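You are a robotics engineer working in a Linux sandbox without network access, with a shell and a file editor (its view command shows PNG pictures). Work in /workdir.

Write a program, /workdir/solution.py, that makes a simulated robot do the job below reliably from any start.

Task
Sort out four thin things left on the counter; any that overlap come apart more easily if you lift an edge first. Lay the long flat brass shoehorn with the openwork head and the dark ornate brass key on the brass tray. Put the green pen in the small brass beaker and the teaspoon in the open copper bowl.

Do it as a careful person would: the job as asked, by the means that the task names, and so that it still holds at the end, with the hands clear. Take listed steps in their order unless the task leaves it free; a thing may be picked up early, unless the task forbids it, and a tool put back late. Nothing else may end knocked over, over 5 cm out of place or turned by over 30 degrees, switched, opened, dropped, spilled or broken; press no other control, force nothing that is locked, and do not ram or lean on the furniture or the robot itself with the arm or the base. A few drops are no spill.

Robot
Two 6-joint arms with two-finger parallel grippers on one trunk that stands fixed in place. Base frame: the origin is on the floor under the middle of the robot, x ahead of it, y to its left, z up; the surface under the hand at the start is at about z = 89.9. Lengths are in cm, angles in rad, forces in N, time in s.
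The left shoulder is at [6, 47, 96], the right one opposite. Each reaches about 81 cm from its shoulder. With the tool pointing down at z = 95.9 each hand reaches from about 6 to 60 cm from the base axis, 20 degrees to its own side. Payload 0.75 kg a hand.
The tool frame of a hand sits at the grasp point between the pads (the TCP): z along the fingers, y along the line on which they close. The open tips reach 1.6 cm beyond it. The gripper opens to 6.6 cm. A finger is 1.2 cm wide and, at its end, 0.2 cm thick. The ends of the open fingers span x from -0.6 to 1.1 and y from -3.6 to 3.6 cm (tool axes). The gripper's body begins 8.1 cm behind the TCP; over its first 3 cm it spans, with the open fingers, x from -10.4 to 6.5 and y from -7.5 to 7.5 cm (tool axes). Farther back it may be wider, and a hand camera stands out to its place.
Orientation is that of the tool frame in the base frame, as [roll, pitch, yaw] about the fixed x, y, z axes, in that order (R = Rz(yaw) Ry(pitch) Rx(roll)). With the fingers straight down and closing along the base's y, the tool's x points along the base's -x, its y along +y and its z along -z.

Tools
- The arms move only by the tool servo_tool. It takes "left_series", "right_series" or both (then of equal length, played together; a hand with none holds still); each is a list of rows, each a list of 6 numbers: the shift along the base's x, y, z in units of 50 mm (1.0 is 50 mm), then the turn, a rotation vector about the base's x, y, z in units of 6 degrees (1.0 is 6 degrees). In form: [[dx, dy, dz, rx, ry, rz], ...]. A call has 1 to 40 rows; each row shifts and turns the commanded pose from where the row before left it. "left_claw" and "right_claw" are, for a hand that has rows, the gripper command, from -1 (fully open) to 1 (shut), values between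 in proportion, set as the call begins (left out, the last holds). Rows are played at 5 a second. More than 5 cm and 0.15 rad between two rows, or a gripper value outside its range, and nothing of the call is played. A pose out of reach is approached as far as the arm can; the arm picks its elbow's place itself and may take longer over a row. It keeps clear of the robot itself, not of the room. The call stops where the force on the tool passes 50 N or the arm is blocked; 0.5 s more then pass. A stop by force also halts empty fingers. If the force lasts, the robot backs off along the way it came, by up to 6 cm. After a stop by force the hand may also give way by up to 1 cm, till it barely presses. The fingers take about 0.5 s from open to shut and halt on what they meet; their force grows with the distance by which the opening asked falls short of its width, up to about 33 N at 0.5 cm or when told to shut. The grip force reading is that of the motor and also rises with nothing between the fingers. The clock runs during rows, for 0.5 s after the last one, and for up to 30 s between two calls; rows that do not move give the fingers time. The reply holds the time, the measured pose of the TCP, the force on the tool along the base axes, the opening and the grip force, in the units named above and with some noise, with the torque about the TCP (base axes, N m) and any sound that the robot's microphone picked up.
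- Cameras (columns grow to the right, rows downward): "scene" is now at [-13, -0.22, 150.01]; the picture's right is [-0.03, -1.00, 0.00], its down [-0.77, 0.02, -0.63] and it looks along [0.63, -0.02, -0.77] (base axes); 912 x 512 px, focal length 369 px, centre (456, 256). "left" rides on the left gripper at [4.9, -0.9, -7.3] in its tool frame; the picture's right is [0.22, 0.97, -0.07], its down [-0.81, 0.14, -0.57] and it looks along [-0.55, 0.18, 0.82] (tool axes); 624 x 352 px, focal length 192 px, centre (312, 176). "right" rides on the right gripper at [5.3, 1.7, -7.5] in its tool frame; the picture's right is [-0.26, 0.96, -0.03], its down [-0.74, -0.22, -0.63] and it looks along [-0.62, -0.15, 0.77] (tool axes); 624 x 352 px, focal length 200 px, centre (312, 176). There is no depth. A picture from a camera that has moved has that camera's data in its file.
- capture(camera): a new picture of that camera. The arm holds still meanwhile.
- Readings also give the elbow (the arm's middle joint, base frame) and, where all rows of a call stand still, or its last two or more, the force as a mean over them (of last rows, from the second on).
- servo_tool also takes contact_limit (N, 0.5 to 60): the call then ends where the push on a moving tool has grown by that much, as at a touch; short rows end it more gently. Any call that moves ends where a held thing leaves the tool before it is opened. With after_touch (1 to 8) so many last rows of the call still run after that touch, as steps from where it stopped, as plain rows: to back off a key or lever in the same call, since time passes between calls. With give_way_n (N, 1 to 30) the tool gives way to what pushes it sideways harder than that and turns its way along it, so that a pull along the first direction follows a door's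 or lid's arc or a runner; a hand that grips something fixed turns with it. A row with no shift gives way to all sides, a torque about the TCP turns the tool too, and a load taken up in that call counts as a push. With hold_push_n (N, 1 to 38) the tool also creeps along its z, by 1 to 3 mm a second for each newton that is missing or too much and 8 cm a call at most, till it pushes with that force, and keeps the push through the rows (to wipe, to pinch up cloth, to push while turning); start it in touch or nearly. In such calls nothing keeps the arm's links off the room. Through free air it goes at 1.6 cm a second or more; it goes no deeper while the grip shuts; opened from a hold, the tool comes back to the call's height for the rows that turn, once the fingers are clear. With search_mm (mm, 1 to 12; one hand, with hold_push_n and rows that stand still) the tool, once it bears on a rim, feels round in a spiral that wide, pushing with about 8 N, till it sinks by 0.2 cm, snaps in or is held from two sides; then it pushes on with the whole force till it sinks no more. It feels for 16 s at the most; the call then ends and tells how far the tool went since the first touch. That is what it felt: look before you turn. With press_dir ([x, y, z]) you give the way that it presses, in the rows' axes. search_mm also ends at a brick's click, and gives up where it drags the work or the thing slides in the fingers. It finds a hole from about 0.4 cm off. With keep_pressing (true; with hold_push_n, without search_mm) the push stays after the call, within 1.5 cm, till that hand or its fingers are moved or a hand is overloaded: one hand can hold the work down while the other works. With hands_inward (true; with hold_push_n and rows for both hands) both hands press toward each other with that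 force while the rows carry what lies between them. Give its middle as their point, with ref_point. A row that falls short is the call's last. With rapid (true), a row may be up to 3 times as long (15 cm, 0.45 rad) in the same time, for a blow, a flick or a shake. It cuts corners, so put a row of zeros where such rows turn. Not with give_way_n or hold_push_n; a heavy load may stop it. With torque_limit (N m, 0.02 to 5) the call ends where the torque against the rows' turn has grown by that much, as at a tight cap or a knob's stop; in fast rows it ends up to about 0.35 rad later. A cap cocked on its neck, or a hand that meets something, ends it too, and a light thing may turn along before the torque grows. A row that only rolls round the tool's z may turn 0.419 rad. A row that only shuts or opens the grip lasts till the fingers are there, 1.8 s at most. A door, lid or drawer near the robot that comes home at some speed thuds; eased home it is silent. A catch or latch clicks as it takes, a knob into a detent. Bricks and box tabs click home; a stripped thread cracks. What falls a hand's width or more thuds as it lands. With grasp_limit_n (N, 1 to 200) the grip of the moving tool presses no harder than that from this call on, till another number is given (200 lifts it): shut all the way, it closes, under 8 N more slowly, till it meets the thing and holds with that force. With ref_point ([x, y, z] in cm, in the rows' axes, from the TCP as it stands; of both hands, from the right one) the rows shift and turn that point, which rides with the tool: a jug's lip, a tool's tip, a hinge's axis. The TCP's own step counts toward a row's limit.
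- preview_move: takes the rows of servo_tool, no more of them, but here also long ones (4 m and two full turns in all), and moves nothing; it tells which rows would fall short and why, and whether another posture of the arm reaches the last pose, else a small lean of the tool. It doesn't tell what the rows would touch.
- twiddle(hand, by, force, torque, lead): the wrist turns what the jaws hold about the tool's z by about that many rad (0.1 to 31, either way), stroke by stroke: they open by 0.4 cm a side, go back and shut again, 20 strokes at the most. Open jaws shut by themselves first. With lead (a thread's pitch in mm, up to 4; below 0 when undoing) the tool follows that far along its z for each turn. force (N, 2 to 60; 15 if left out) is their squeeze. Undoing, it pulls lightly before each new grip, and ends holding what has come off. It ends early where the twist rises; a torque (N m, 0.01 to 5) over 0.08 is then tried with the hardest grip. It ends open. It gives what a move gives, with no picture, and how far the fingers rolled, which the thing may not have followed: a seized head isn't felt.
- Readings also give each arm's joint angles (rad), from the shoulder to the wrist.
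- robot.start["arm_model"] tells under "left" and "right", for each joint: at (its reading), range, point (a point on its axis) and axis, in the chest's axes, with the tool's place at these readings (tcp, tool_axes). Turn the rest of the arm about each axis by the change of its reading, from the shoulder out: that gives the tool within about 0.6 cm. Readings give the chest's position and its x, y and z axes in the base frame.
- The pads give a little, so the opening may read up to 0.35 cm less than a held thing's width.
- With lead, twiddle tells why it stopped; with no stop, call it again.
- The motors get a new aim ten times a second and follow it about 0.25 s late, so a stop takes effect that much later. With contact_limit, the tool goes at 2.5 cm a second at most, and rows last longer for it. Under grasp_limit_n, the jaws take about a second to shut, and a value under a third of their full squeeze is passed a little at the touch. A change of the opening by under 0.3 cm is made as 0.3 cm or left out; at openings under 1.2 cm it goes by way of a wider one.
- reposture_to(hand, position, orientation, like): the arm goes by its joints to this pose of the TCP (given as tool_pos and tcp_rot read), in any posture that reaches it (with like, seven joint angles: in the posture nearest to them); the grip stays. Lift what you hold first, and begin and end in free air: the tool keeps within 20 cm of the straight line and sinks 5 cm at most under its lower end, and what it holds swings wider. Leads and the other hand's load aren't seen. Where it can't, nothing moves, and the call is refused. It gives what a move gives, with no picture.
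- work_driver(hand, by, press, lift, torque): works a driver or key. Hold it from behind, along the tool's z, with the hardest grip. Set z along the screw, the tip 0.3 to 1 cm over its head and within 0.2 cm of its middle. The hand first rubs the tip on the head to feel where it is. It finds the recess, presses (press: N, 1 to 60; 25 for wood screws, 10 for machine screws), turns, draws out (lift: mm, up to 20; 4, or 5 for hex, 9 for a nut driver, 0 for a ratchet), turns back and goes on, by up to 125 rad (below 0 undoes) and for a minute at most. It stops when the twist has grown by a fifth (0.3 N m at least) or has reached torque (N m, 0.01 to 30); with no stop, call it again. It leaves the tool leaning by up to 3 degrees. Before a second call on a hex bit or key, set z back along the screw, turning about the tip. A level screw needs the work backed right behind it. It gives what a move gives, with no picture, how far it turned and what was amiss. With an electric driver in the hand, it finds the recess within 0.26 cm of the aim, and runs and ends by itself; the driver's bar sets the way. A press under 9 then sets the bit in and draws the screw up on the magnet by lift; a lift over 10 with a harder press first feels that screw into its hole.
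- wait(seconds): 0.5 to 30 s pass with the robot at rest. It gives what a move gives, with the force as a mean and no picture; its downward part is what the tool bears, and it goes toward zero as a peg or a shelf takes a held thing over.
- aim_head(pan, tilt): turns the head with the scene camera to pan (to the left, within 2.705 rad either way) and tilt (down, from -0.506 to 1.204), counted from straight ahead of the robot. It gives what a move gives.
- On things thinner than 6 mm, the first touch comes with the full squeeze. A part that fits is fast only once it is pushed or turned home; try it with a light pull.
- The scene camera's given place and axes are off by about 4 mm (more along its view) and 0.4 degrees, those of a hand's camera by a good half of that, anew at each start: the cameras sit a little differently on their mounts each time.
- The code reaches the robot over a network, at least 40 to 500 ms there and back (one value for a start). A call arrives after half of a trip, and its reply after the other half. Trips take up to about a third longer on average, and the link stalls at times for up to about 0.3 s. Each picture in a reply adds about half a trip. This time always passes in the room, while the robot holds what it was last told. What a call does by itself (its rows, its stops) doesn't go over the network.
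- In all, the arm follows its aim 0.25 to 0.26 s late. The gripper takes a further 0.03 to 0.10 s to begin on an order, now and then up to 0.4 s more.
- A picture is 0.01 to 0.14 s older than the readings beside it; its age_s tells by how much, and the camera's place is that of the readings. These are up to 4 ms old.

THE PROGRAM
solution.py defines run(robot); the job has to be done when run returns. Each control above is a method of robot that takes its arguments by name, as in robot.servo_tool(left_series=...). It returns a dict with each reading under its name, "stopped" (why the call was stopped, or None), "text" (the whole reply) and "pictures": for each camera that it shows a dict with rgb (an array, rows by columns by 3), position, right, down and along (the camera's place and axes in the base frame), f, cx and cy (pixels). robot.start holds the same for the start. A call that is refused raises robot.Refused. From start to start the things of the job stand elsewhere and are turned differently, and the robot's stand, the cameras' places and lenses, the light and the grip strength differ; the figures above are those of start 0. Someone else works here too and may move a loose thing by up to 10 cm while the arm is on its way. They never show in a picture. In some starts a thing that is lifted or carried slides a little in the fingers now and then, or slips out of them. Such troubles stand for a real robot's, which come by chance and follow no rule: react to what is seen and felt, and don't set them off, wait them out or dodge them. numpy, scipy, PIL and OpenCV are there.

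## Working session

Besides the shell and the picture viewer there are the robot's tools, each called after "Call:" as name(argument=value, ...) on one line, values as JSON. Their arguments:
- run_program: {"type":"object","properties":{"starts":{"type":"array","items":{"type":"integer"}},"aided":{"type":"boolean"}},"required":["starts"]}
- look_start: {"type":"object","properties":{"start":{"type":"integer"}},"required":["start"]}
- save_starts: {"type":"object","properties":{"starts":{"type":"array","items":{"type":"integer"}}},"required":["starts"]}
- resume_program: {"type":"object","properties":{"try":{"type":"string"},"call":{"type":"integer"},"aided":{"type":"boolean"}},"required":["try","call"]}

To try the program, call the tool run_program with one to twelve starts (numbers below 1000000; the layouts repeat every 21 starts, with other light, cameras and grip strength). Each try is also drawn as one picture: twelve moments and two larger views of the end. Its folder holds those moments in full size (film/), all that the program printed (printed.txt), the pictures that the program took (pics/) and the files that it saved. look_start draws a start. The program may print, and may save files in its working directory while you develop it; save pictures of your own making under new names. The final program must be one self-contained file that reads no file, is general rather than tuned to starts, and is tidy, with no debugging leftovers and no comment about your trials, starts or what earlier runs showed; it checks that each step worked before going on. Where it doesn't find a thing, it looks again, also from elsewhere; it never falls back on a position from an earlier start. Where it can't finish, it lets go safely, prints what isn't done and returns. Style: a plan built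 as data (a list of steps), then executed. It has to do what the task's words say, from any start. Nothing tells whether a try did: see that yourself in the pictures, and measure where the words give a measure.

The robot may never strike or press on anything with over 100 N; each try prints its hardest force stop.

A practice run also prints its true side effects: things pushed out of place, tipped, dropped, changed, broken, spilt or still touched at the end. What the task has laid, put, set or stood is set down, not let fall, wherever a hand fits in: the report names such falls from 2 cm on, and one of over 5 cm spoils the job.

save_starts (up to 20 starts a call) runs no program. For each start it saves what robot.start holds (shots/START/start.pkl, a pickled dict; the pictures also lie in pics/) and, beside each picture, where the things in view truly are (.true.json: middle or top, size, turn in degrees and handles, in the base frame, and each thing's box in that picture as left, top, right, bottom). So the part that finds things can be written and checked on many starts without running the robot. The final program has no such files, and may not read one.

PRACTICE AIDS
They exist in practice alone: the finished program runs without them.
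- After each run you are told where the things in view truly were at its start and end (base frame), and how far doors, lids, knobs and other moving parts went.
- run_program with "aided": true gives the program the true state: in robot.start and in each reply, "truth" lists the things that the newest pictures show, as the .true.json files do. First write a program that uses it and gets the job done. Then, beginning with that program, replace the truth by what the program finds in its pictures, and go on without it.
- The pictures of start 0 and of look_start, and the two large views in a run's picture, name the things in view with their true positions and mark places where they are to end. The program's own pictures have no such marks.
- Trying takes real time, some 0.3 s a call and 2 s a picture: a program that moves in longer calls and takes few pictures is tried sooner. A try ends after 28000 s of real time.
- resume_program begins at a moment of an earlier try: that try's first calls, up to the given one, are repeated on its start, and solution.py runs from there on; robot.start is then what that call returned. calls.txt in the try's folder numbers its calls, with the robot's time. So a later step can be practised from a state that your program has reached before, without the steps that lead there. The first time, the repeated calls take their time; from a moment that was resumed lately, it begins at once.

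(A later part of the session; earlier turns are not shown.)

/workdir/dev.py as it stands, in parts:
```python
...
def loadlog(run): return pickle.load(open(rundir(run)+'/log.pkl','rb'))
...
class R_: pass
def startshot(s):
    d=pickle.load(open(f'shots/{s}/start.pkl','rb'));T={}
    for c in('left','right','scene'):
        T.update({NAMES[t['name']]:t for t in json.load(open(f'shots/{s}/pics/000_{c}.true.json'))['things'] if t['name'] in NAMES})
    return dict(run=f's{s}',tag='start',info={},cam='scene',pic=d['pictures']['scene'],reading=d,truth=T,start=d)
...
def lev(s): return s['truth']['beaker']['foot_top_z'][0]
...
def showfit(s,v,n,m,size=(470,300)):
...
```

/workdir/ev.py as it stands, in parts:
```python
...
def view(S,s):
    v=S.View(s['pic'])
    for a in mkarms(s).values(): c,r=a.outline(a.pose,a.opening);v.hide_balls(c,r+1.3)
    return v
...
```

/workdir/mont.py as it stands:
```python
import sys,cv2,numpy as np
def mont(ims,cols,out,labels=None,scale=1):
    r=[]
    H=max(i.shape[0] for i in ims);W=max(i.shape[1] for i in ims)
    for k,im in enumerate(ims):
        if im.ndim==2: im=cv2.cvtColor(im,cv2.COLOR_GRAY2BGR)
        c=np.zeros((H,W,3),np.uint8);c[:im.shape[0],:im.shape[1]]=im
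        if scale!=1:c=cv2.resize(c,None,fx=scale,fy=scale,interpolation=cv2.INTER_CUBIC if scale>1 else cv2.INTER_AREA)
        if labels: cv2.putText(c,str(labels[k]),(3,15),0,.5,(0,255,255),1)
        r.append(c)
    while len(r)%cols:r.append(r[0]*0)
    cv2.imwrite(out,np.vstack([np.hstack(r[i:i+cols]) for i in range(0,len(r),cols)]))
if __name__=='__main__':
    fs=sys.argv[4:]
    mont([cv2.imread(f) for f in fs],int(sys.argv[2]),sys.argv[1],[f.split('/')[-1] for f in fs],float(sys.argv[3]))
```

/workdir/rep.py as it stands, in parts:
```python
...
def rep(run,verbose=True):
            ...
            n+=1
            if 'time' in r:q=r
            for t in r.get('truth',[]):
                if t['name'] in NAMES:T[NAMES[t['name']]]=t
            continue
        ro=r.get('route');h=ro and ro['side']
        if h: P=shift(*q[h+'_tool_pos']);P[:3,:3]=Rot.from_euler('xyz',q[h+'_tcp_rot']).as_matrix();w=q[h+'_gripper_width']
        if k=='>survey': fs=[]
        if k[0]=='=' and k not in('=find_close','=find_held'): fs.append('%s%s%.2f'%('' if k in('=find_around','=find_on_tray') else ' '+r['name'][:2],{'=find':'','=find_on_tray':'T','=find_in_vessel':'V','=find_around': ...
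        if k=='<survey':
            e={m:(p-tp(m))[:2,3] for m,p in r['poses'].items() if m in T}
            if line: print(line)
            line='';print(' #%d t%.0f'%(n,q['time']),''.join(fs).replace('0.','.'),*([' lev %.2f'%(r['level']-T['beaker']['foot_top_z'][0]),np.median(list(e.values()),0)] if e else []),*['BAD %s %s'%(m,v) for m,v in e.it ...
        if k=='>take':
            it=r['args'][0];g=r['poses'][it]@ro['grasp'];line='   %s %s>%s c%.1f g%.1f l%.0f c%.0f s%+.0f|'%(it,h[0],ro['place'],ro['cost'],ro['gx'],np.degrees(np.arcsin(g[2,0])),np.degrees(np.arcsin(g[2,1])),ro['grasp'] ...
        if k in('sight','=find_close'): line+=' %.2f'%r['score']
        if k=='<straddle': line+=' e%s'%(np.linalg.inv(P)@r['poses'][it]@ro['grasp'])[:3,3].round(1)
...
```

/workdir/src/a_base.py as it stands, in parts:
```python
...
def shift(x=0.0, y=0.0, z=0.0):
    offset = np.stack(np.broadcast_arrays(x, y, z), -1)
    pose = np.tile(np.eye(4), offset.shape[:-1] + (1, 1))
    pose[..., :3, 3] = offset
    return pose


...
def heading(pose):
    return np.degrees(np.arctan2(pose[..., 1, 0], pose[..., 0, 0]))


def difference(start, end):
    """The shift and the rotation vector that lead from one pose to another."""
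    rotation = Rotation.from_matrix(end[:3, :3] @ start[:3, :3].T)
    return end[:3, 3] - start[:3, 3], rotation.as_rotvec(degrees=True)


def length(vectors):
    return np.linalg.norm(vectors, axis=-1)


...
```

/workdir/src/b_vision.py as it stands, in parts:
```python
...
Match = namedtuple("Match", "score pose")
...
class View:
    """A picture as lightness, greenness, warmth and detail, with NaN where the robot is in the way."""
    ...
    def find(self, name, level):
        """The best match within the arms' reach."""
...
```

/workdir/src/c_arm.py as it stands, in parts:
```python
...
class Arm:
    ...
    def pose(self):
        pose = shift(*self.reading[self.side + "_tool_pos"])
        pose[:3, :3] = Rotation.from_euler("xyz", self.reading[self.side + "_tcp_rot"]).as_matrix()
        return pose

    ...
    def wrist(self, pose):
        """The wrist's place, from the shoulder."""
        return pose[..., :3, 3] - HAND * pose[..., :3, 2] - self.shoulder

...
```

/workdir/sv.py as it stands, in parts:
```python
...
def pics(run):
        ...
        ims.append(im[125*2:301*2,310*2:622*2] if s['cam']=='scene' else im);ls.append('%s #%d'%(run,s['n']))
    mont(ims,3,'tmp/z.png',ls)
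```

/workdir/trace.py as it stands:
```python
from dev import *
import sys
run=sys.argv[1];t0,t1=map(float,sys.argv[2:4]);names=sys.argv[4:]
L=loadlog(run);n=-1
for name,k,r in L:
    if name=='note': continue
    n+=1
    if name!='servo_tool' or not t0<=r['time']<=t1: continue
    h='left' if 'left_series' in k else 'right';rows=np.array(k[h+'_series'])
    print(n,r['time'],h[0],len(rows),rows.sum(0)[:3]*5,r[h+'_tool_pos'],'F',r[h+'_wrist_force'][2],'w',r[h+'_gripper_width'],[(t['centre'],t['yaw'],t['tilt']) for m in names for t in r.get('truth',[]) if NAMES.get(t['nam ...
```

Call:
run_program(starts=[22,43,58,48,32,35], aided=true)

```text
start 22: the program ran to its end; ended at 349 s after 192 calls; force stops 0; side effects: none; picture: runs/023_start22/film.png
truly, at the start (base frame, cm): brass big key middle [49.1, -23.4, 89.7], turned -83.0 degrees; tarnished brass tray middle [67.7, -24.6, 90.2], turned -85.0 degrees; teaspoon middle [54.2, -9.2, 90.2], turned -83.0 degrees; copper weighing bowl middle [64.8, 2.1, 92.0], turned 83.0 degrees; brass shoehorn middle [48.2, -11.1, 89.7], turned -3.0 degrees; pen middle [34.4, 16.5, 90.0], turned -87.0 degrees; brass beaker middle [58.8, 22.2, 93.2], turned 84.0 degrees
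truly, at the end (base frame, cm): brass big key middle [63.8, -20.8, 90.0], turned -1.0 degrees; tarnished brass tray middle [67.7, -24.6, 90.2], turned -86.0 degrees; teaspoon middle [63.2, 2.5, 93.1], turned -144.0 degrees; copper weighing bowl middle [62.2, 0.3, 92.0], turned 86.0 degrees; brass shoehorn middle [68.1, -24.1, 90.3], turned -26.0 degrees; pen middle [60.1, 20.7, 96.5], turned 129.0 degrees; brass beaker middle [58.8, 22.2, 93.2], turned 84.0 degrees; coin middle [51.3, 64.0, 89.6], turned -83.0 degrees; gift card middle [31.7, 75.2, 89.5], turned -3.0 degrees; card reader enter key middle [53.6, 69.2, 91.9], slid to -0.0 (shut 0.0, open 0.2); coin middle [55.2, 65.0, 89.6], turned -83.0 degrees; card reader cancel key middle [52.7, 72.3, 91.9], slid to -0.0 (shut 0.0, open 0.2); card reader five key middle [56.3, 71.6, 92.5], slid to -0.0 (shut 0.0, open 0.2)
truly, parts that move: card reader five key slides from 0 (shut) to 2 (open) mm: -0 at the start, -0 to -0 on the way, -0 at the end; card reader cancel key slides from 0 (shut) to 2 (open) mm: -0 at the start, -0 to -0 on the way, -0 at the end; shop scale tare button slides from 0 (shut) to 2 (open) mm: -0 at the start, -0 to -0 on the way, -0 at the end; left stock cupboard door turns from 0 (shut) to 108 (open) degrees: 0 at the start, 0 to 0 on the way, 0 at the end; card reader enter key slides from 0 (shut) to 2 (open) mm: -0 at the start, -0 to -0 on the way, -0 at the end; counter kettle bail turns from 0 (shut) to 70 (open) degrees: 0 at the start, 0 to 0 on the way, 0 at the end; left hot plate heat dial turns from 210 (shut) to 0 (open) degrees: 210 at the start, 210 to 210 on the way, 210 at the end; right stock cupboard door turns from 0 (shut) to 108 (open) degrees: 0 at the start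, 0 to 0 on the way, 0 at the end
The key: it is not where it was seen
Done: shoehorn to the tray
Done: key to the tray
Done: pen to the beaker
Done: teaspoon to the bowl

start 43: the program ran to its end; ended at 417 s after 255 calls; force stops 0; side effects: none; picture: runs/023_start43/film.png
truly, at the start (base frame, cm): brass big key middle [49.1, -23.4, 89.7], turned -83.0 degrees; tarnished brass tray middle [67.7, -24.6, 90.2], turned -85.0 degrees; teaspoon middle [54.2, -9.2, 90.2], turned -83.0 degrees; copper weighing bowl middle [64.8, 2.1, 92.0], turned 83.0 degrees; brass shoehorn middle [48.2, -11.1, 89.7], turned -3.0 degrees; pen middle [34.4, 16.5, 90.0], turned -87.0 degrees; brass beaker middle [58.8, 22.2, 93.2], turned 84.0 degrees
truly, at the end (base frame, cm): brass big key middle [63.5, -20.1, 90.0], turned -12.0 degrees; tarnished brass tray middle [67.7, -24.6, 90.2], turned -86.0 degrees; teaspoon middle [63.0, 5.2, 93.4], turned -97.0 degrees; copper weighing bowl middle [64.8, 2.1, 92.0], turned 83.0 degrees; brass shoehorn middle [68.1, -24.1, 90.3], turned -26.0 degrees; pen middle [60.1, 20.7, 96.5], turned 129.0 degrees; brass beaker middle [58.8, 22.2, 93.2], turned 84.0 degrees; coin middle [51.3, 64.0, 89.6], turned -83.0 degrees; gift card middle [31.7, 75.2, 89.5], turned -3.0 degrees; coin middle [55.2, 65.0, 89.6], turned -83.0 degrees
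truly, parts that move: left stock cupboard door turns from 0 (shut) to 108 (open) degrees: 0 at the start, 0 to 0 on the way, 0 at the end; counter kettle bail turns from 0 (shut) to 70 (open) degrees: 0 at the start, 0 to 0 on the way, 0 at the end; right stock cupboard door turns from 0 (shut) to 108 (open) degrees: 0 at the start, 0 to 0 on the way, 0 at the end; left hot plate heat dial turns from 210 (shut) to 0 (open) degrees: 210 at the start, 210 to 210 on the way, 210 at the end; counter pressure cooker yoke turns from 0 (shut) to 70 (open) degrees: 0 at the start, 0 to 0 on the way, 0 at the end; counter clamp spindle slides from 0 (shut) to 16 (open) mm: -0 at the start, -0 to -0 on the way, -0 at the end; counter pressure cooker clamp screw turns from 0 (shut) to 1080 (open) degrees: -0 at the start, -0 to -0 on the way, -0 at the end
The pen: stopped in row 6 (left hand): the held thing left the tool; the commanded pose is now the measured one
The teaspoon: a pose was out of reach
Done: shoehorn to the tray
Done: key to the tray
Done: pen to the beaker
Done: teaspoon to the bowl

start 58: the program ran to its end; ended at 472 s after 264 calls; force stops 0; side effects: none; picture: runs/023_start58/film.png
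truly, at the start (base frame, cm): brass big key middle [44.8, -15.1, 90.7], turned -96.0 degrees; tarnished brass tray middle [63.2, -19.2, 91.2], turned -96.0 degrees; teaspoon middle [53.0, -2.5, 91.1], turned -96.0 degrees; copper weighing bowl middle [61.5, 4.5, 92.9], turned -98.0 degrees; brass shoehorn middle [46.7, -2.9, 90.7], turned -16.0 degrees; pen middle [48.6, 19.6, 90.9], turned -1.0 degrees; brass beaker middle [62.8, 19.6, 94.2], turned -91.0 degrees
truly, at the end (base frame, cm): brass big key middle [60.1, -14.5, 91.0], turned -22.0 degrees; tarnished brass tray middle [63.2, -19.2, 91.2], turned -96.0 degrees; teaspoon middle [60.6, 7.6, 94.2], turned -151.0 degrees; copper weighing bowl middle [59.4, 5.0, 92.9], turned -97.0 degrees; brass shoehorn middle [63.7, -18.8, 91.3], turned -37.0 degrees; pen middle [62.2, 17.7, 97.6], turned 82.0 degrees; brass beaker middle [62.8, 19.6, 94.2], turned -91.0 degrees; mug middle [62.8, -58.4, 95.2], turned 104.0 degrees; steel teapot lid middle [60.1, -73.2, 101.7], turned 24.0 degrees; guarantee card middle [63.2, -36.8, 90.6], turned -6.0 degrees
truly, parts that move: top right unit drawer slides from 0 (shut) to 475 (open) mm: 0 at the start, 0 to 0 on the way, 0 at the end; counter kettle bail turns from 0 (shut) to 70 (open) degrees: 0 at the start, 0 to 0 on the way, 0 at the end; right stock cupboard door turns from 0 (shut) to 108 (open) degrees: 0 at the start, 0 to 0 on the way, 0 at the end; left hot plate heat dial turns from 210 (shut) to 0 (open) degrees: 210 at the start, 210 to 210 on the way, 210 at the end; shop scale tare button slides from 0 (shut) to 2 (open) mm: -0 at the start, -0 to -0 on the way, -0 at the end; left stock cupboard door turns from 0 (shut) to 108 (open) degrees: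 0 at the start, 0 to 0 on the way, 0 at the end; counter clamp spindle slides from 0 (shut) to 16 (open) mm: -0 at the start, -0 to -0 on the way, -0 at the end; counter pressure cooker yoke turns from 0 (shut) to 70 (open) degrees: 0 at the start, 0 to 0 on the way, 0 at the end
The key: stopped in row 7 (right hand): the held thing left the tool; the commanded pose is now the measured one
The key: stopped in row 3 (right hand): the held thing left the tool; the commanded pose is now the measured one
Done: shoehorn to the tray
Done: key to the tray
Done: pen to the beaker
Done: teaspoon to the bowl

start 48: the program ran to its end; ended at 511 s after 253 calls; force stops 0; side effects: teaspoon was let fall 3 cm into its place; picture: runs/023_start48/film.png
truly, at the start (base frame, cm): brass big key middle [44.9, -18.5, 90.4], turned -86.0 degrees; tarnished brass tray middle [62.6, -17.8, 90.9], turned -97.0 degrees; teaspoon middle [50.6, -4.5, 90.9], turned -86.0 degrees; copper weighing bowl middle [60.1, 5.8, 92.7], turned -133.0 degrees; brass shoehorn middle [44.5, -6.2, 90.5], turned -6.0 degrees; pen middle [33.5, 20.5, 90.7], turned 128.0 degrees; brass beaker middle [56.1, 18.8, 93.9], turned 72.0 degrees
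truly, at the end (base frame, cm): brass big key middle [58.6, -12.9, 90.7], turned -20.0 degrees; tarnished brass tray middle [62.3, -17.7, 90.9], turned -98.0 degrees; teaspoon middle [63.5, 5.1, 93.9], turned -65.0 degrees; copper weighing bowl middle [65.7, 3.8, 92.7], turned -124.0 degrees; brass shoehorn middle [62.7, -17.3, 91.0], turned -38.0 degrees; pen middle [57.2, 16.9, 97.2], turned 117.0 degrees; brass beaker middle [56.2, 18.8, 93.9], turned 72.0 degrees; coin middle [50.9, 68.7, 90.3], turned -86.0 degrees; coin middle [54.8, 69.5, 90.3], turned 94.0 degrees; card reader enter key middle [53.5, 73.8, 92.6], slid to -0.0 (shut 0.0, open 0.2); gift card middle [31.9, 80.8, 90.2], turned -6.0 degrees; card reader cancel key middle [52.7, 77.0, 92.6], slid to -0.0 (shut 0.0, open 0.2)
truly, parts that move: card reader enter key slides from 0 (shut) to 2 (open) mm: -0 at the start, -0 to -0 on the way, -0 at the end; card reader five key slides from 0 (shut) to 2 (open) mm: -0 at the start, -0 to -0 on the way, -0 at the end; shop scale tare button slides from 0 (shut) to 2 (open) mm: -0 at the start, -0 to -0 on the way, -0 at the end; left stock cupboard door turns from 0 (shut) to 108 (open) degrees: 0 at the start, 0 to 0 on the way, 0 at the end; card reader cancel key slides from 0 (shut) to 2 (open) mm: -0 at the start, -0 to -0 on the way, -0 at the end; counter kettle bail turns from 0 (shut) to 70 (open) degrees: -0 at the start, -0 to -0 on the way, -0 at the end; left hot plate heat dial turns from 210 (shut) to 0 (open) degrees: 210 at the start, 210 to 210 on the way, 210 at the end; right stock cupboard door turns from 0 (shut) to 108 (open) degrees: 0 at the start, 0 to 0 on the way, 0 at the end
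The teaspoon: the bowl is no longer to be seen
The teaspoon: no hand can reach it and take it there
Done: shoehorn to the tray
Done: key to the tray
Done: pen to the beaker
Done: teaspoon to the bowl

start 32: the program ran to its end; ended at 291 s after 178 calls; force stops 0; side effects: none; picture: runs/023_start32/film.png
truly, at the start (base frame, cm): brass big key middle [46.2, -16.9, 91.0], turned -84.0 degrees; tarnished brass tray middle [64.3, -17.6, 91.5], turned -87.0 degrees; teaspoon middle [51.4, -2.8, 91.5], turned -84.0 degrees; copper weighing bowl middle [58.6, 5.3, 93.2], turned -88.0 degrees; brass shoehorn middle [45.3, -4.7, 91.0], turned -4.0 degrees; pen middle [41.5, 14.6, 91.2], turned 41.0 degrees; brass beaker middle [62.5, 15.2, 94.5], turned 168.0 degrees; coin middle [49.1, 70.4, 90.9], turned -84.0 degrees; coin middle [53.0, 71.4, 90.9], turned -84.0 degrees; gift card middle [29.7, 81.8, 90.8], turned -4.0 degrees
truly, at the end (base frame, cm): brass big key middle [59.9, -13.7, 91.3], turned -9.0 degrees; tarnished brass tray middle [64.3, -17.6, 91.5], turned -87.0 degrees; teaspoon middle [59.6, 7.1, 94.4], turned -139.0 degrees; copper weighing bowl middle [58.6, 5.3, 93.2], turned -88.0 degrees; brass shoehorn middle [64.7, -17.1, 91.6], turned -27.0 degrees; pen middle [63.7, 13.5, 97.8], turned 122.0 degrees; brass beaker middle [62.5, 15.2, 94.5], turned 168.0 degrees; coin middle [49.1, 70.4, 90.9], turned -84.0 degrees; coin middle [53.0, 71.4, 90.9], turned -84.0 degrees; gift card middle [29.7, 81.8, 90.8], turned -4.0 degrees
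truly, parts that move: shop scale tare button slides from 0 (shut) to 2 (open) mm: -0 at the start, -0 to -0 on the way, -0 at the end; right stock cupboard door turns from 0 (shut) to 108 (open) degrees: 0 at the start, 0 to 0 on the way, 0 at the end; counter kettle bail turns from 0 (shut) to 70 (open) degrees: 0 at the start, 0 to 0 on the way, 0 at the end; left hot plate heat dial turns from 210 (shut) to 0 (open) degrees: 210 at the start, 210 to 210 on the way, 210 at the end; left stock cupboard door turns from 0 (shut) to 108 (open) degrees: 0 at the start, 0 to 0 on the way, 0 at the end; counter pressure cooker yoke turns from 0 (shut) to 70 (open) degrees: 0 at the start, 0 to 0 on the way, 0 at the end; counter clamp spindle slides from 0 (shut) to 16 (open) mm: -0 at the start, -0 to -0 on the way, -0 at the end; counter pressure cooker clamp screw turns from 0 (shut) to 1080 (open) degrees: -0 at the start, -0 to -0 on the way, -0 at the end
Done: shoehorn to the tray
Done: key to the tray
Done: pen to the beaker
Done: teaspoon to the bowl

start 35: the program ran to its end; ended at 288 s after 183 calls; force stops 0; side effects: none; picture: runs/023_start35/film.png
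truly, at the start (base frame, cm): brass big key middle [42.0, -18.8, 90.1], turned -88.0 degrees; tarnished brass tray middle [60.8, -20.3, 90.6], turned -88.0 degrees; teaspoon middle [48.4, -5.1, 90.5], turned -88.0 degrees; copper weighing bowl middle [60.5, 5.0, 92.3], turned 61.0 degrees; brass shoehorn middle [42.2, -6.5, 90.1], turned -8.0 degrees; pen middle [33.5, 12.5, 90.3], turned -162.0 degrees; brass beaker middle [53.5, 25.5, 93.6], turned 43.0 degrees
truly, at the end (base frame, cm): brass big key middle [57.8, -15.9, 90.4], turned -23.0 degrees; tarnished brass tray middle [60.8, -20.3, 90.6], turned -89.0 degrees; teaspoon middle [61.2, 6.9, 93.5], turned -109.0 degrees; copper weighing bowl middle [60.5, 5.1, 92.3], turned 61.0 degrees; brass shoehorn middle [61.2, -19.8, 90.7], turned -28.0 degrees; pen middle [53.5, 23.4, 96.9], turned 89.0 degrees; brass beaker middle [53.5, 25.5, 93.6], turned 43.0 degrees; coin middle [52.3, 68.0, 89.9], turned -88.0 degrees; coin middle [56.3, 68.6, 89.9], turned -88.0 degrees; card reader enter key middle [55.1, 72.9, 92.3], slid to -0.0 (shut 0.0, open 0.2); gift card middle [34.0, 81.0, 89.9], turned -8.0 degrees; guarantee card middle [63.3, -37.7, 90.0], turned 2.0 degrees; mug middle [65.8, -59.2, 94.6], turned 112.0 degrees; card reader cancel key middle [54.6, 76.2, 92.3], slid to -0.0 (shut 0.0, open 0.2)
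truly, parts that move: card reader cancel key slides from 0 (shut) to 2 (open) mm: -0 at the start, -0 to -0 on the way, -0 at the end; card reader five key slides from 0 (shut) to 2 (open) mm: -0 at the start, -0 to -0 on the way, -0 at the end; card reader enter key slides from 0 (shut) to 2 (open) mm: -0 at the start, -0 to -0 on the way, -0 at the end; right stock cupboard door turns from 0 (shut) to 108 (open) degrees: 0 at the start, 0 to 0 on the way, 0 at the end; counter kettle bail turns from 0 (shut) to 70 (open) degrees: 0 at the start, 0 to 0 on the way, 0 at the end; left hot plate heat dial turns from 210 (shut) to 0 (open) degrees: 210 at the start, 210 to 210 on the way, 210 at the end; left stock cupboard door turns from 0 (shut) to 108 (open) degrees: 0 at the start, 0 to 0 on the way, 0 at the end; counter pressure cooker yoke turns from 0 (shut) to 70 (open) degrees: 0 at the start, 0 to 0 on the way, 0 at the end
Done: shoehorn to the tray
Done: key to the tray
Done: pen to the beaker
Done: teaspoon to the bowl
```

```bash
cd /workdir; cat tmp/t26s.txt; rm -rf src_v23; cp -r src src_v23; python3 rep.py 23 | grep "teaspoon\|==" | cut -c1-330; for r in 22 43 58 48; do python3 rep.py 23.$r | grep "^ #" | tail -4| cut -c1-11 | tr '\n' ' '; echo; done
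```

```text
key 135 low s186#:0.32 s174#:0.37 s155#:0.39 WRONG
pen 154 low s16#:0.38 s107#:0.39 s149#:0.41 WRONG
shoehorn 153 low s42#:0.41 s166#:0.41 s105#:0.48 WRONG
teaspoon 127 low s187#:0.29 s1012#:0.32 s40#:0.36 WRONG s155#:0.00 s144#:0.54
802s
== 23.22
   teaspoon r>bowl c13.5 g0.3 l-8 c-15 s+1| 0.61 0.62 0.56 0.59 0.55 e[ 0.4 -0.1 -0. ] w0.19 off[ 0.5 -0.6] m0.43/0.2 m0.31/1.3 down dz-0.1 sag0.2 w0.18 err[-0.2  1.5 -0.8] bowl moved [-2.6 -1.8]
== 23.32
   teaspoon r>bowl c8.7 g0.3 l-20 c-10 s+1| 0.70 0.69 0.55 0.51 0.50 e[ 0.1 -0.1  0.2] w0.48 off[0.5 0.7] m0.39/0.4 m0.28/0.5 down dz-0.0 sag1.0 w0.48 err[-0.3  0.4 -0.1] 
== 23.35
   teaspoon l>bowl c8.0 g-2.2 l-35 c7 s-1| 0.54 0.69 0.63 0.58 0.55 e[0.4 0.  0. ] w0.60 off[ 0.4 -0.4] m0.48/0.5 m0.30/0.8 down dz0.1 sag2.3 w0.60 err[-0.2  1.1  0.4] 
== 23.43
   teaspoon r>bowl c13.3 g0.3 l-12 c-12 s+1| 0.67 0.71 0.58 0.60 0.60 e[ 0.1 -0.1  0.1] w0.47 off[0. 0.] !!!bring t323 a pose was out of reach m0.41/66.7 m0.41/66.7 down dz0.0 sag0.5 w0.47 
   teaspoon r>bowl c12.4 g-2.2 l-6 c-15 s+1| 0.58 0.57 0.51 0.45 0.48 e[ 0.1 -0.1  0. ] w0.61 off[ 0.1 -0.6] m0.42/0.0 m0.30/0.6 down dz0.2 sag-0.8 w0.16 err[-1.4  0.5 -0.2] 
== 23.48
   teaspoon r>bowl c8.3 g0.3 l-14 c-11 s+1| 0.60 0.65 0.48 0.42 0.40 e[-0.2 -0.1  0.3] w0.45 off[ 0.5 -0.6] !!!has_moved t325 the bowl is no longer to be seen !!!bring t325 the bowl is no longer to be seen m0.21/66.1 m0.21/66.1 down dz0.1 sag-0.2 w0.45 bowl moved [ 5.9 -2. ]
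   teaspoon r>bowl c18.6 g-2.2 l-13 c-12 s+1| 0.52 0.56 0.38 0.35 0.33 0.32 0.29 e[-0.8 -0.2  0.4] w0.35 off[ 0.4 -0.7] m0.41/0.7 m0.33/0.4 down dz0.5 sag-0.6 w0.20 err[-0.9  0.7  0.9]  
 #240 t469  co.51 be.54 bo.58 tr.47 peV.25 pe.08A.05T.07 teV.21 te.29A.22T.29 sh.51A.40T.36 ke.47A.50T.47 teV.19 te.46A.54T.10  lev -0.08 [-0.08 -0.62] BAD teaspoon [8.69 5.27]
== 23.58
   teaspoon l>bowl c16.9 g0.3 l24 c-29 s+1| 0.47 0.62 0.63 0.69 0.61 e[0.1 0.1 0.1] w0.46 off[0.1 0.5] m0.51/0.1 m0.29/0.8 down dz0.2 sag-0.8 w0.48 err[-0.2  1.  -0.2] bowl moved [-2.1  0.5] bowl moved [-2.1  0.5]
 #71 t136    #108 t197   #151 t277   #192 t348  
 #128 t212   #173 t289   #211 t345   #255 t416  
 #122 t218   #161 t281   #214 t381   #264 t472  
 #148 t279   #185 t352   #240 t469   #253 t511  
```

```bash
cd /workdir; python3 trace.py 23.22 316 349 teaspoon bowl | cut -c1-170; echo;  python3 trace.py 23.58 436 472 teaspoon bowl | cut -c1-170
```

```text
174 318.4 r 26 [ 9.18 10.11  8.02] [63.27, 1.42, 103.68] F 4.4 w 0.18 [([62.6, 3.3, 102.5], -152.0, 96), ([64.8, 2.1, 92.0], 83.0, 0)]
175 320.1 r 5 [ 0.16 -0.15 -1.64] [63.27, 1.43, 102.14] F 4.7 w 0.18 [([62.5, 3.4, 100.9], -152.0, 96), ([64.8, 2.1, 92.0], 83.0, 0)]
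178 323.1 r 7 [ 1.16 -0.16 -2.5 ] [64.26, 1.16, 99.98] F -1.7 w 0.18 [([63.5, 3.1, 98.8], -152.0, 96), ([64.8, 2.1, 92.0], 83.0, 0)]
179 325.3 r 7 [ 0.17  0.11 -2.5 ] [64.58, 1.34, 98.11] F 6.4 w 0.18 [([63.8, 3.3, 96.9], -152.0, 96), ([64.8, 2.1, 92.0], 83.0, 0)]
180 326.9 r 4 [-0.15 -0.07 -1.45] [64.53, 1.24, 96.88] F 6.2 w 0.18 [([63.7, 3.3, 95.7], -152.0, 96), ([64.6, 2.0, 92.0], 83.0, 0)]
181 328.2 r 3 [-0.1   0.03 -0.59] [64.49, 1.23, 96.45] F 6.0 w 0.18 [([63.6, 3.2, 95.3], -151.0, 96), ([64.1, 1.7, 92.0], 85.0, 0)]
182 329.5 r 2 [-0.06  0.04 -0.3 ] [64.41, 1.13, 95.92] F 5.1 w 0.18 [([63.5, 3.1, 94.8], -149.0, 95), ([63.5, 1.4, 92.0], 86.0, 0)]
185 332.9 r 4 [0. 0. 0.] [64.37, 1.2, 95.93] F 1.9 w 1.68 [([64.5, 3.6, 93.1], -144.0, 30), ([63.5, 1.4, 92.0], 86.0, 0)]
186 334.6 r 5 [-0.01 -0.01  1.5 ] [64.36, 1.16, 95.82] F 0.9 w 1.68 [([64.5, 3.6, 93.1], -144.0, 30), ([63.5, 1.4, 92.0], 86.0, 0)]
187 336.1 r 4 [-1.35 -1.27  0.74] [62.86, 0.09, 95.2] F -5.5 w 2.48 [([63.2, 2.6, 93.1], -144.0, 29), ([62.2, 0.4, 92.0], 86.0, 0)]
188 337.9 r 5 [-0.05 -0.04  1.5 ] [62.87, -0.11, 95.67] F -7.3 w 2.48 [([63.2, 2.5, 93.1], -144.0, 29), ([62.2, 0.3, 92.0], 86.0, 0)]
189 339.7 r 5 [-0.05 -0.04  1.03] [62.88, -0.1, 96.72] F -7.3 w 2.48 [([63.2, 2.5, 93.1], -144.0, 29), ([62.2, 0.3, 92.0], 86.0, 0)]
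190 341.9 r 7 [-2.74 -2.58  3.36] [60.15, -2.42, 101.08] F -4.7 w 2.48 [([63.2, 2.5, 93.1], -144.0, 29), ([62.2, 0.3, 92.0], 86.0, 0)]
191 348.4 r 29 [-30.43 -44.1   12.92] [30.0, -46.86, 116.71] F -8.1 w 6.58 [([63.2, 2.5, 93.1], -144.0, 29), ([62.2, 0.3, 92.0], 86.0, 0)]

252 437.8 l 4 [0. 0. 0.] [60.46, 5.57, 97.17] F 1.5 w 1.66 [([62.1, 6.7, 94.2], -123.0, 33), ([61.2, 4.2, 92.9], -96.0, 0)] left hand out of reach, approached as far as t
253 439.6 l 5 [-0.02  0.02  1.5 ] [60.13, 5.58, 95.4] F -0.6 w 1.66 [([61.0, 7.3, 94.8], -112.0, 30), ([61.4, 3.9, 94.6], -99.0, 28)]
254 441.1 l 4 [-1.46  0.49  1.28] [58.72, 5.95, 96.09] F -0.7 w 2.45 [([59.8, 8.2, 95.2], -129.0, 40), ([59.8, 4.7, 94.0], -98.0, 17)]
255 442.9 l 5 [-0.06  0.06  1.5 ] [58.65, 5.96, 97.45] F -1.6 w 2.46 [([60.6, 7.6, 94.2], -151.0, 30), ([59.4, 5.0, 92.9], -97.0, 0)]
256 445.0 l 7 [-2.96  1.02  4.49] [55.88, 6.68, 102.29] F -1.3 w 2.46 [([60.6, 7.6, 94.2], -151.0, 30), ([59.4, 5.0, 92.9], -97.0, 0)]
257 451.1 l 27 [-25.32  40.01  11.71] [30.86, 46.96, 116.0] F -9.2 w 6.59 [([60.6, 7.6, 94.2], -151.0, 30), ([59.4, 5.0, 92.9], -97.0, 0)]
259 462.7 l 13 [ 24.71 -23.58  -7.53] [54.95, 23.95, 108.61] F -9.2 w 6.59 [([60.6, 7.6, 94.2], -151.0, 30), ([59.4, 5.0, 92.9], -97.0, 0)]
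261 464.7 l 5 [-0.74  0.36  2.98] [54.85, 23.75, 109.46] F -7.6 w 6.59 [([60.6, 7.6, 94.2], -151.0, 30), ([59.4, 5.0, 92.9], -97.0, 0)]
262 466.5 l 5 [-0.63  0.3   2.14] [54.32, 23.96, 111.74] F -5.2 w 6.59 [([60.6, 7.6, 94.2], -151.0, 30), ([59.4, 5.0, 92.9], -97.0, 0)]
263 468.6 l 7 [-1.87  0.9   5.42] [52.64, 24.66, 117.52] F -10.5 w 6.59 [([60.6, 7.6, 94.2], -151.0, 30), ([59.4, 5.0, 92.9], -97.0, 0)]
264 471.8 l 12 [-21.48  22.01  -3.52] [30.95, 46.9, 115.86] F 9.0 w 6.59 [([60.6, 7.6, 94.2], -151.0, 30), ([59.4, 5.0, 92.9], -97.0, 0)]
```

```bash
cd /workdir; cat > t32.py <<'EOF'
"""command span, sag and joints per call"""
from dev import *
import sys
L=loadlog(sys.argv[1]);n=-1;r_=R_();r_.start=L[0][2];A={h:Arm(r_,h) for h in('left','right')}
for name,k,r in L:
    if name=='note': continue
    n+=1
    if name=='servo_tool':
        h='left' if 'left_series' in k else 'right';a=A[h];mx=0
        for row in np.array(k[h+'_series']):
            c=a.command.copy();c[:3,3]+=5*row[:3];c[:3,:3]=Rot.from_rotvec(6*row[3:],degrees=True).as_matrix()@c[:3,:3];a.command=c;mx=max(mx,length(a.wrist(c)))
        a.reading=r;sh=max(map(float, re.findall(r"short by ([\d.]+) cm", r["text"])), default=0)
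        if float(sys.argv[2])<=r['time']<=float(sys.argv[3]):
            print(n,r['time'],a.command[:3,3],a.pose[:3,3],'span %.2f/%.2f/%.2f'%(mx,length(a.wrist(a.command)),length(a.wrist(a.pose))),np.degrees(r[h+'_joint angles']).round(1)[[0,1,3,4,5]],'F',r[h+'_wrist_force'][2],*[l[:230] for l in r['text'].split('\n') if 'reach' in l and len(sys.argv)>4],sh or '')
        if r['stopped'] or sh>.5: a.command=a.pose
EOF
python3 t32.py 23.58 422 443; python3 t32.py 23.43 318 324 v;  python3 t32.py 23.58 437 438 v
```

```text
242 424.6 [ 60.15   5.94 103.94] [ 60.28   5.74 102.89] span 58.02/57.86/57.89 [ 42.1  41.4  45.5 -22.2  49.6] F 6.1 
243 426.7 [ 60.37   5.71 101.44] [ 60.49   5.7  101.07] span 57.76/57.29/57.29 [ 42.   41.4  49.2 -23.8  45.6] F 6.4 
244 428.9 [60.38  5.53 98.94] [60.65  5.61 98.81] span 57.18/56.66/56.73 [ 42.   42.1  52.2 -25.7  42.1] F 6.5 
245 430.4 [60.22  5.44 97.63] [60.58  5.48 97.55] span 56.52/56.26/56.35 [ 42.2  42.4  54.3 -27.3  39.8] F 8.1 
246 431.5 [60.14  5.47 97.21] [60.67  5.46 97.31] span 56.07/56.07/56.21 [ 42.1  42.4  55.  -28.1  38.7] F 10.5 
247 432.7 [59.97  5.53 96.91] [60.64  5.52 97.19] span 55.83/55.83/56.02 [ 42.1  42.1  55.9 -28.6  37.9] F 10.8 
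248 433.8 [59.83  5.52 96.61] [60.52  5.64 97.14] span 55.66/55.66/55.79 [ 42.1  41.6  57.1 -29.2  37.1] F 12.4 
249 435.0 [59.81  5.4  96.31] [60.5   5.61 97.15] span 55.66/55.66/55.77 [ 42.2  41.6  57.1 -29.5  37.1] F 11.2 
252 437.8 [59.81  5.4  96.31] [60.46  5.57 97.17] span 55.66/55.66/55.77 [ 42.2  41.6  57.1 -29.6  37.1] F 1.5 
253 439.6 [59.79  5.42 97.81] [60.13  5.58 95.4 ] span 55.66/55.66/54.98 [ 42.6  41.6  60.9 -33.6  33.8] F -0.6 
254 441.1 [58.34  5.91 99.09] [58.72  5.95 96.09] span 55.32/54.67/54.01 [ 43.3  38.4  65.  -34.6  33.7] F -0.7 
255 442.9 [ 58.27   5.97 100.59] [58.65  5.96 97.45] span 54.67/54.67/54.04 [ 43.3  37.2  65.  -34.1  33.8] F -1.6 
193 319.1 [53.8  -9.57 94.82] [53.94 -9.7  91.94] span 56.88/56.88/57.46 [37.6 45.2 48.1  0.9 71.3] F 0.9 
194 320.8 [53.8  -9.57 97.19] [53.96 -9.75 94.04] span 56.88/56.88/57.49 [37.6 43.1 48.2  0.8 71.6] F -5.4 
196 322.7 [ 63.43   1.46 105.18] [ 52.93 -10.42 106.98] span 60.30/60.29/60.58 [37.7 48.4 13.1  0.7 98.7] F 0.8 right hand out of reach, approached as far as the arm can: row 6 (row 6: the arm is stretched; short by 0.7 cm and 0.0 rad) 0.7
252 437.8 [59.81  5.4  96.31] [60.46  5.57 97.17] span 55.66/55.66/55.77 [ 42.2  41.6  57.1 -29.6  37.1] F 1.5 left hand out of reach, approached as far as the arm can: row 1 (row 1: the arm can't take that pose from this posture; short by 0.0 cm and 0.052 rad) 
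```

```bash
cd /workdir; python3 t32.py 23.22 310 321 v | cut -c1-200; python3 t32.py 23.58 416 443 v | grep -c reach; python3 - <<'E'
from dev import *
L=loadlog('23.58');n=-1
print(np.degrees(L[0][2]['arm_model']['left']['range']).round().tolist())
for name,k,r in L:
    if name=='note': continue
    n+=1
    if n in(249,252,253): print(np.degrees(r['left_joint angles']).round(1),np.degrees(r['left_tcp_rot']).round(1),[l[40:] for l in r['text'].split('\n') if 'reach' in l])
# drift of my command against the measured pose, per hand, between stops
for run in('23.43','23.22','23.58','21.49'):
    L=loadlog(run);r_=R_();r_.start=L[0][2];A={h:Arm(r_,h) for h in('left','right')};E={h:[] for h in A}
    def flush(why):
        print(run,*['%s %d %s'%(h[0],len(e),np.median(e,0).round(1)) for h,e in E.items() if e],'|',why)
        for e in E.values(): e.clear()
    for name,k,r in L:
        if name=='servo_tool':
            h='left' if 'left_series' in k else 'right';a=A[h]
            for row in np.array(k[h+'_series']):
                c=a.command.copy();c[:3,3]+=5*row[:3];c[:3,:3]=Rot.from_rotvec(6*row[3:],degrees=True).as_matrix()@c[:3,:3];a.command=c
            a.reading=r;sh=max(map(float, re.findall(r"short by ([\d.]+) cm", r["text"])), default=0)
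            d=difference(a.command,a.pose);E[h].append(np.r_[d[0],d[1]@a.pose[:3,:3]])
            if r['stopped'] or sh>.5: a.command=a.pose;flush(h+' stop')
            elif 'reach' in r['text']: flush(h+str(re.findall('short by.*rad',r['text'])))
    flush('end')
E
```

```text
171 310.4 [54.25 -8.85 94.77] [53.94 -9.07 91.98] span 57.71/57.71/57.82 [38.  46.3 46.   1.1 72.1] F 2.4 
172 312.1 [54.26 -8.84 97.05] [53.97 -8.96 94.02] span 57.71/57.71/57.87 [38.1 44.6 45.6  1.1 72.6] F -1.8 
174 318.4 [ 63.43   1.27 105.07] [ 63.27   1.42 103.68] span 60.30/59.12/58.98 [38.9 50.2 37.6 11.2 27. ] F 4.4 
175 320.1 [ 63.6    1.11 103.42] [ 63.27   1.43 102.14] span 59.01/58.70/58.59 [38.8 50.1 40.6 13.  24. ] F 4.7 
1
[[-175.0, 175.0], [-104.0, 70.0], [0.0, 0.0], [2.0, 178.0], [-175.0, 175.0], [-105.0, 126.0], [-175.0, 175.0]]
[ 42.2  41.6   0.   57.1 -29.5  37.1  82.8] [-140.4   33.9 -143.4] []
[ 42.2  41.6   0.   57.1 -29.6  37.1  83.5] [-140.1   33.6 -142.9] ["r as the arm can: row 1 (row 1: the arm can't take that pose from this posture; short by 0.0 cm and 0.052 rad)"]
[ 42.6  41.6   0.   60.9 -33.6  33.8  88.4] [-139.4   33.8 -142.2] []
23.43 l 37 [-0.1  0.4  0.6  0.7 -0.3 -0.1] r 52 [ 0.  -0.3  0.1 -0.9 -0.5  0.1] | left stop
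23.43 l 35 [ 0.  -0.1  0.1  0.8  1.3 -0. ] r 16 [ 0.2 -0.1 -0.3 -1.9  0.2 -0. ] | right stop
23.43 r 44 [-0.1 -0.  -0.6 -0.1  0.7  0.1] | end
23.22 l 51 [-0.1  0.3  0.6  1.1 -0.2 -0.4] r 85 [-0.3  0.  -0.3 -1.2 -0.1 -0.1] | end
23.58 l 18 [-0.1  0.2  0.5  0.7 -0.2 -0.1] r 47 [-0.1 -0.2  0.2 -1.2  0.2  0.1] | right stop
23.58 r 21 [-0.1  0.   0.9 -0.1 -1.  -0. ] | right stop
23.58 l 65 [ 0.2  0.1 -0.2  0.7  0.1 -0.5] r 32 [-0.3  0.   0.5 -0.1 -0.6 -0.1] | left['short by 0.0 cm and 0.052 rad']
23.58 l 10 [ 0.7 -0.  -2.5  2.5  0.4 -2.2] | end
21.49 l 19 [-0.   0.2  0.5  0.6 -0.3 -0.2] r 45 [-0.1 -0.3  0.3 -1.4  0.1  0.2] | right stop
21.49 l 65 [ 0.1  0.1 -0.7  1.4  0.9 -0.1] r 29 [ 0.1 -0.1  0.3 -0.1 -0.4  0.3] | end
```

```bash
cd /workdir; python3 rep.py 23.58 | tail -1; cat > x.py <<'EOF'
import sv,ev
from dev import *
P=sv.pics('23.48');ims=[];ls=[]
for n,s in P.items():
    if n>228:
        for k,r in s['m']:
            if r['name']=='teaspoon' and k in('=find_in_vessel','=find_around') and len(ims)<4:
                ims.append(showfit(s,View(s['pic']),'teaspoon',Match(0,shift(*-s['state']['off']*(s['cam']=='scene'))@r['pose'])));ls.append('%d %s %.2f'%(n,k,r['score']))
for c in(144,155):
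    s=startshot(c);v=ev.view(__import__('dev'),s);m=v.find('teaspoon',lev(s));print(m.pose[:2,3],heading(m.pose),s['truth']['teaspoon']);ims.append(showfit(s,v,'teaspoon',m));ls.append('%d %.2f'%(c,m.score))
mont(ims,3,'tmp/z.png',ls)
EOF
python3 x.py
```

```text
 #264 t472  co.43 be.52 bo.55 tr.51 peV.04 pe.19A.19T.04 teV.47 te.27A.17T.13 sh.45A.46T.50 ke.48A.49T.48 peV.40 pe.10A.21T.07  lev 0.07 [-0.44 -0.27]
[ 53.   -13.75] -78.77733384465024 {'name': 'teaspoon', 'centre': [51.5, -12.1, 91.7], 'size': [14.0, 2.9, 1.4], 'yaw': -84.0, 'tilt': 0, 'foot_top_z': [91.0, 92.4], 'handles': [[51.3, -10.2, 91.6]], 'box': [525, 230, 582, 238]}
[67.91 -2.18] -178.99178444037108 {'name': 'teaspoon', 'centre': [53.9, -13.5, 91.1], 'size': [14.0, 2.9, 1.4], 'yaw': -83.0, 'tilt': 0, 'foot_top_z': [90.4, 91.8], 'handles': [[53.7, -11.5, 91.1]], 'box': [447, 235, 493, 247]}
```

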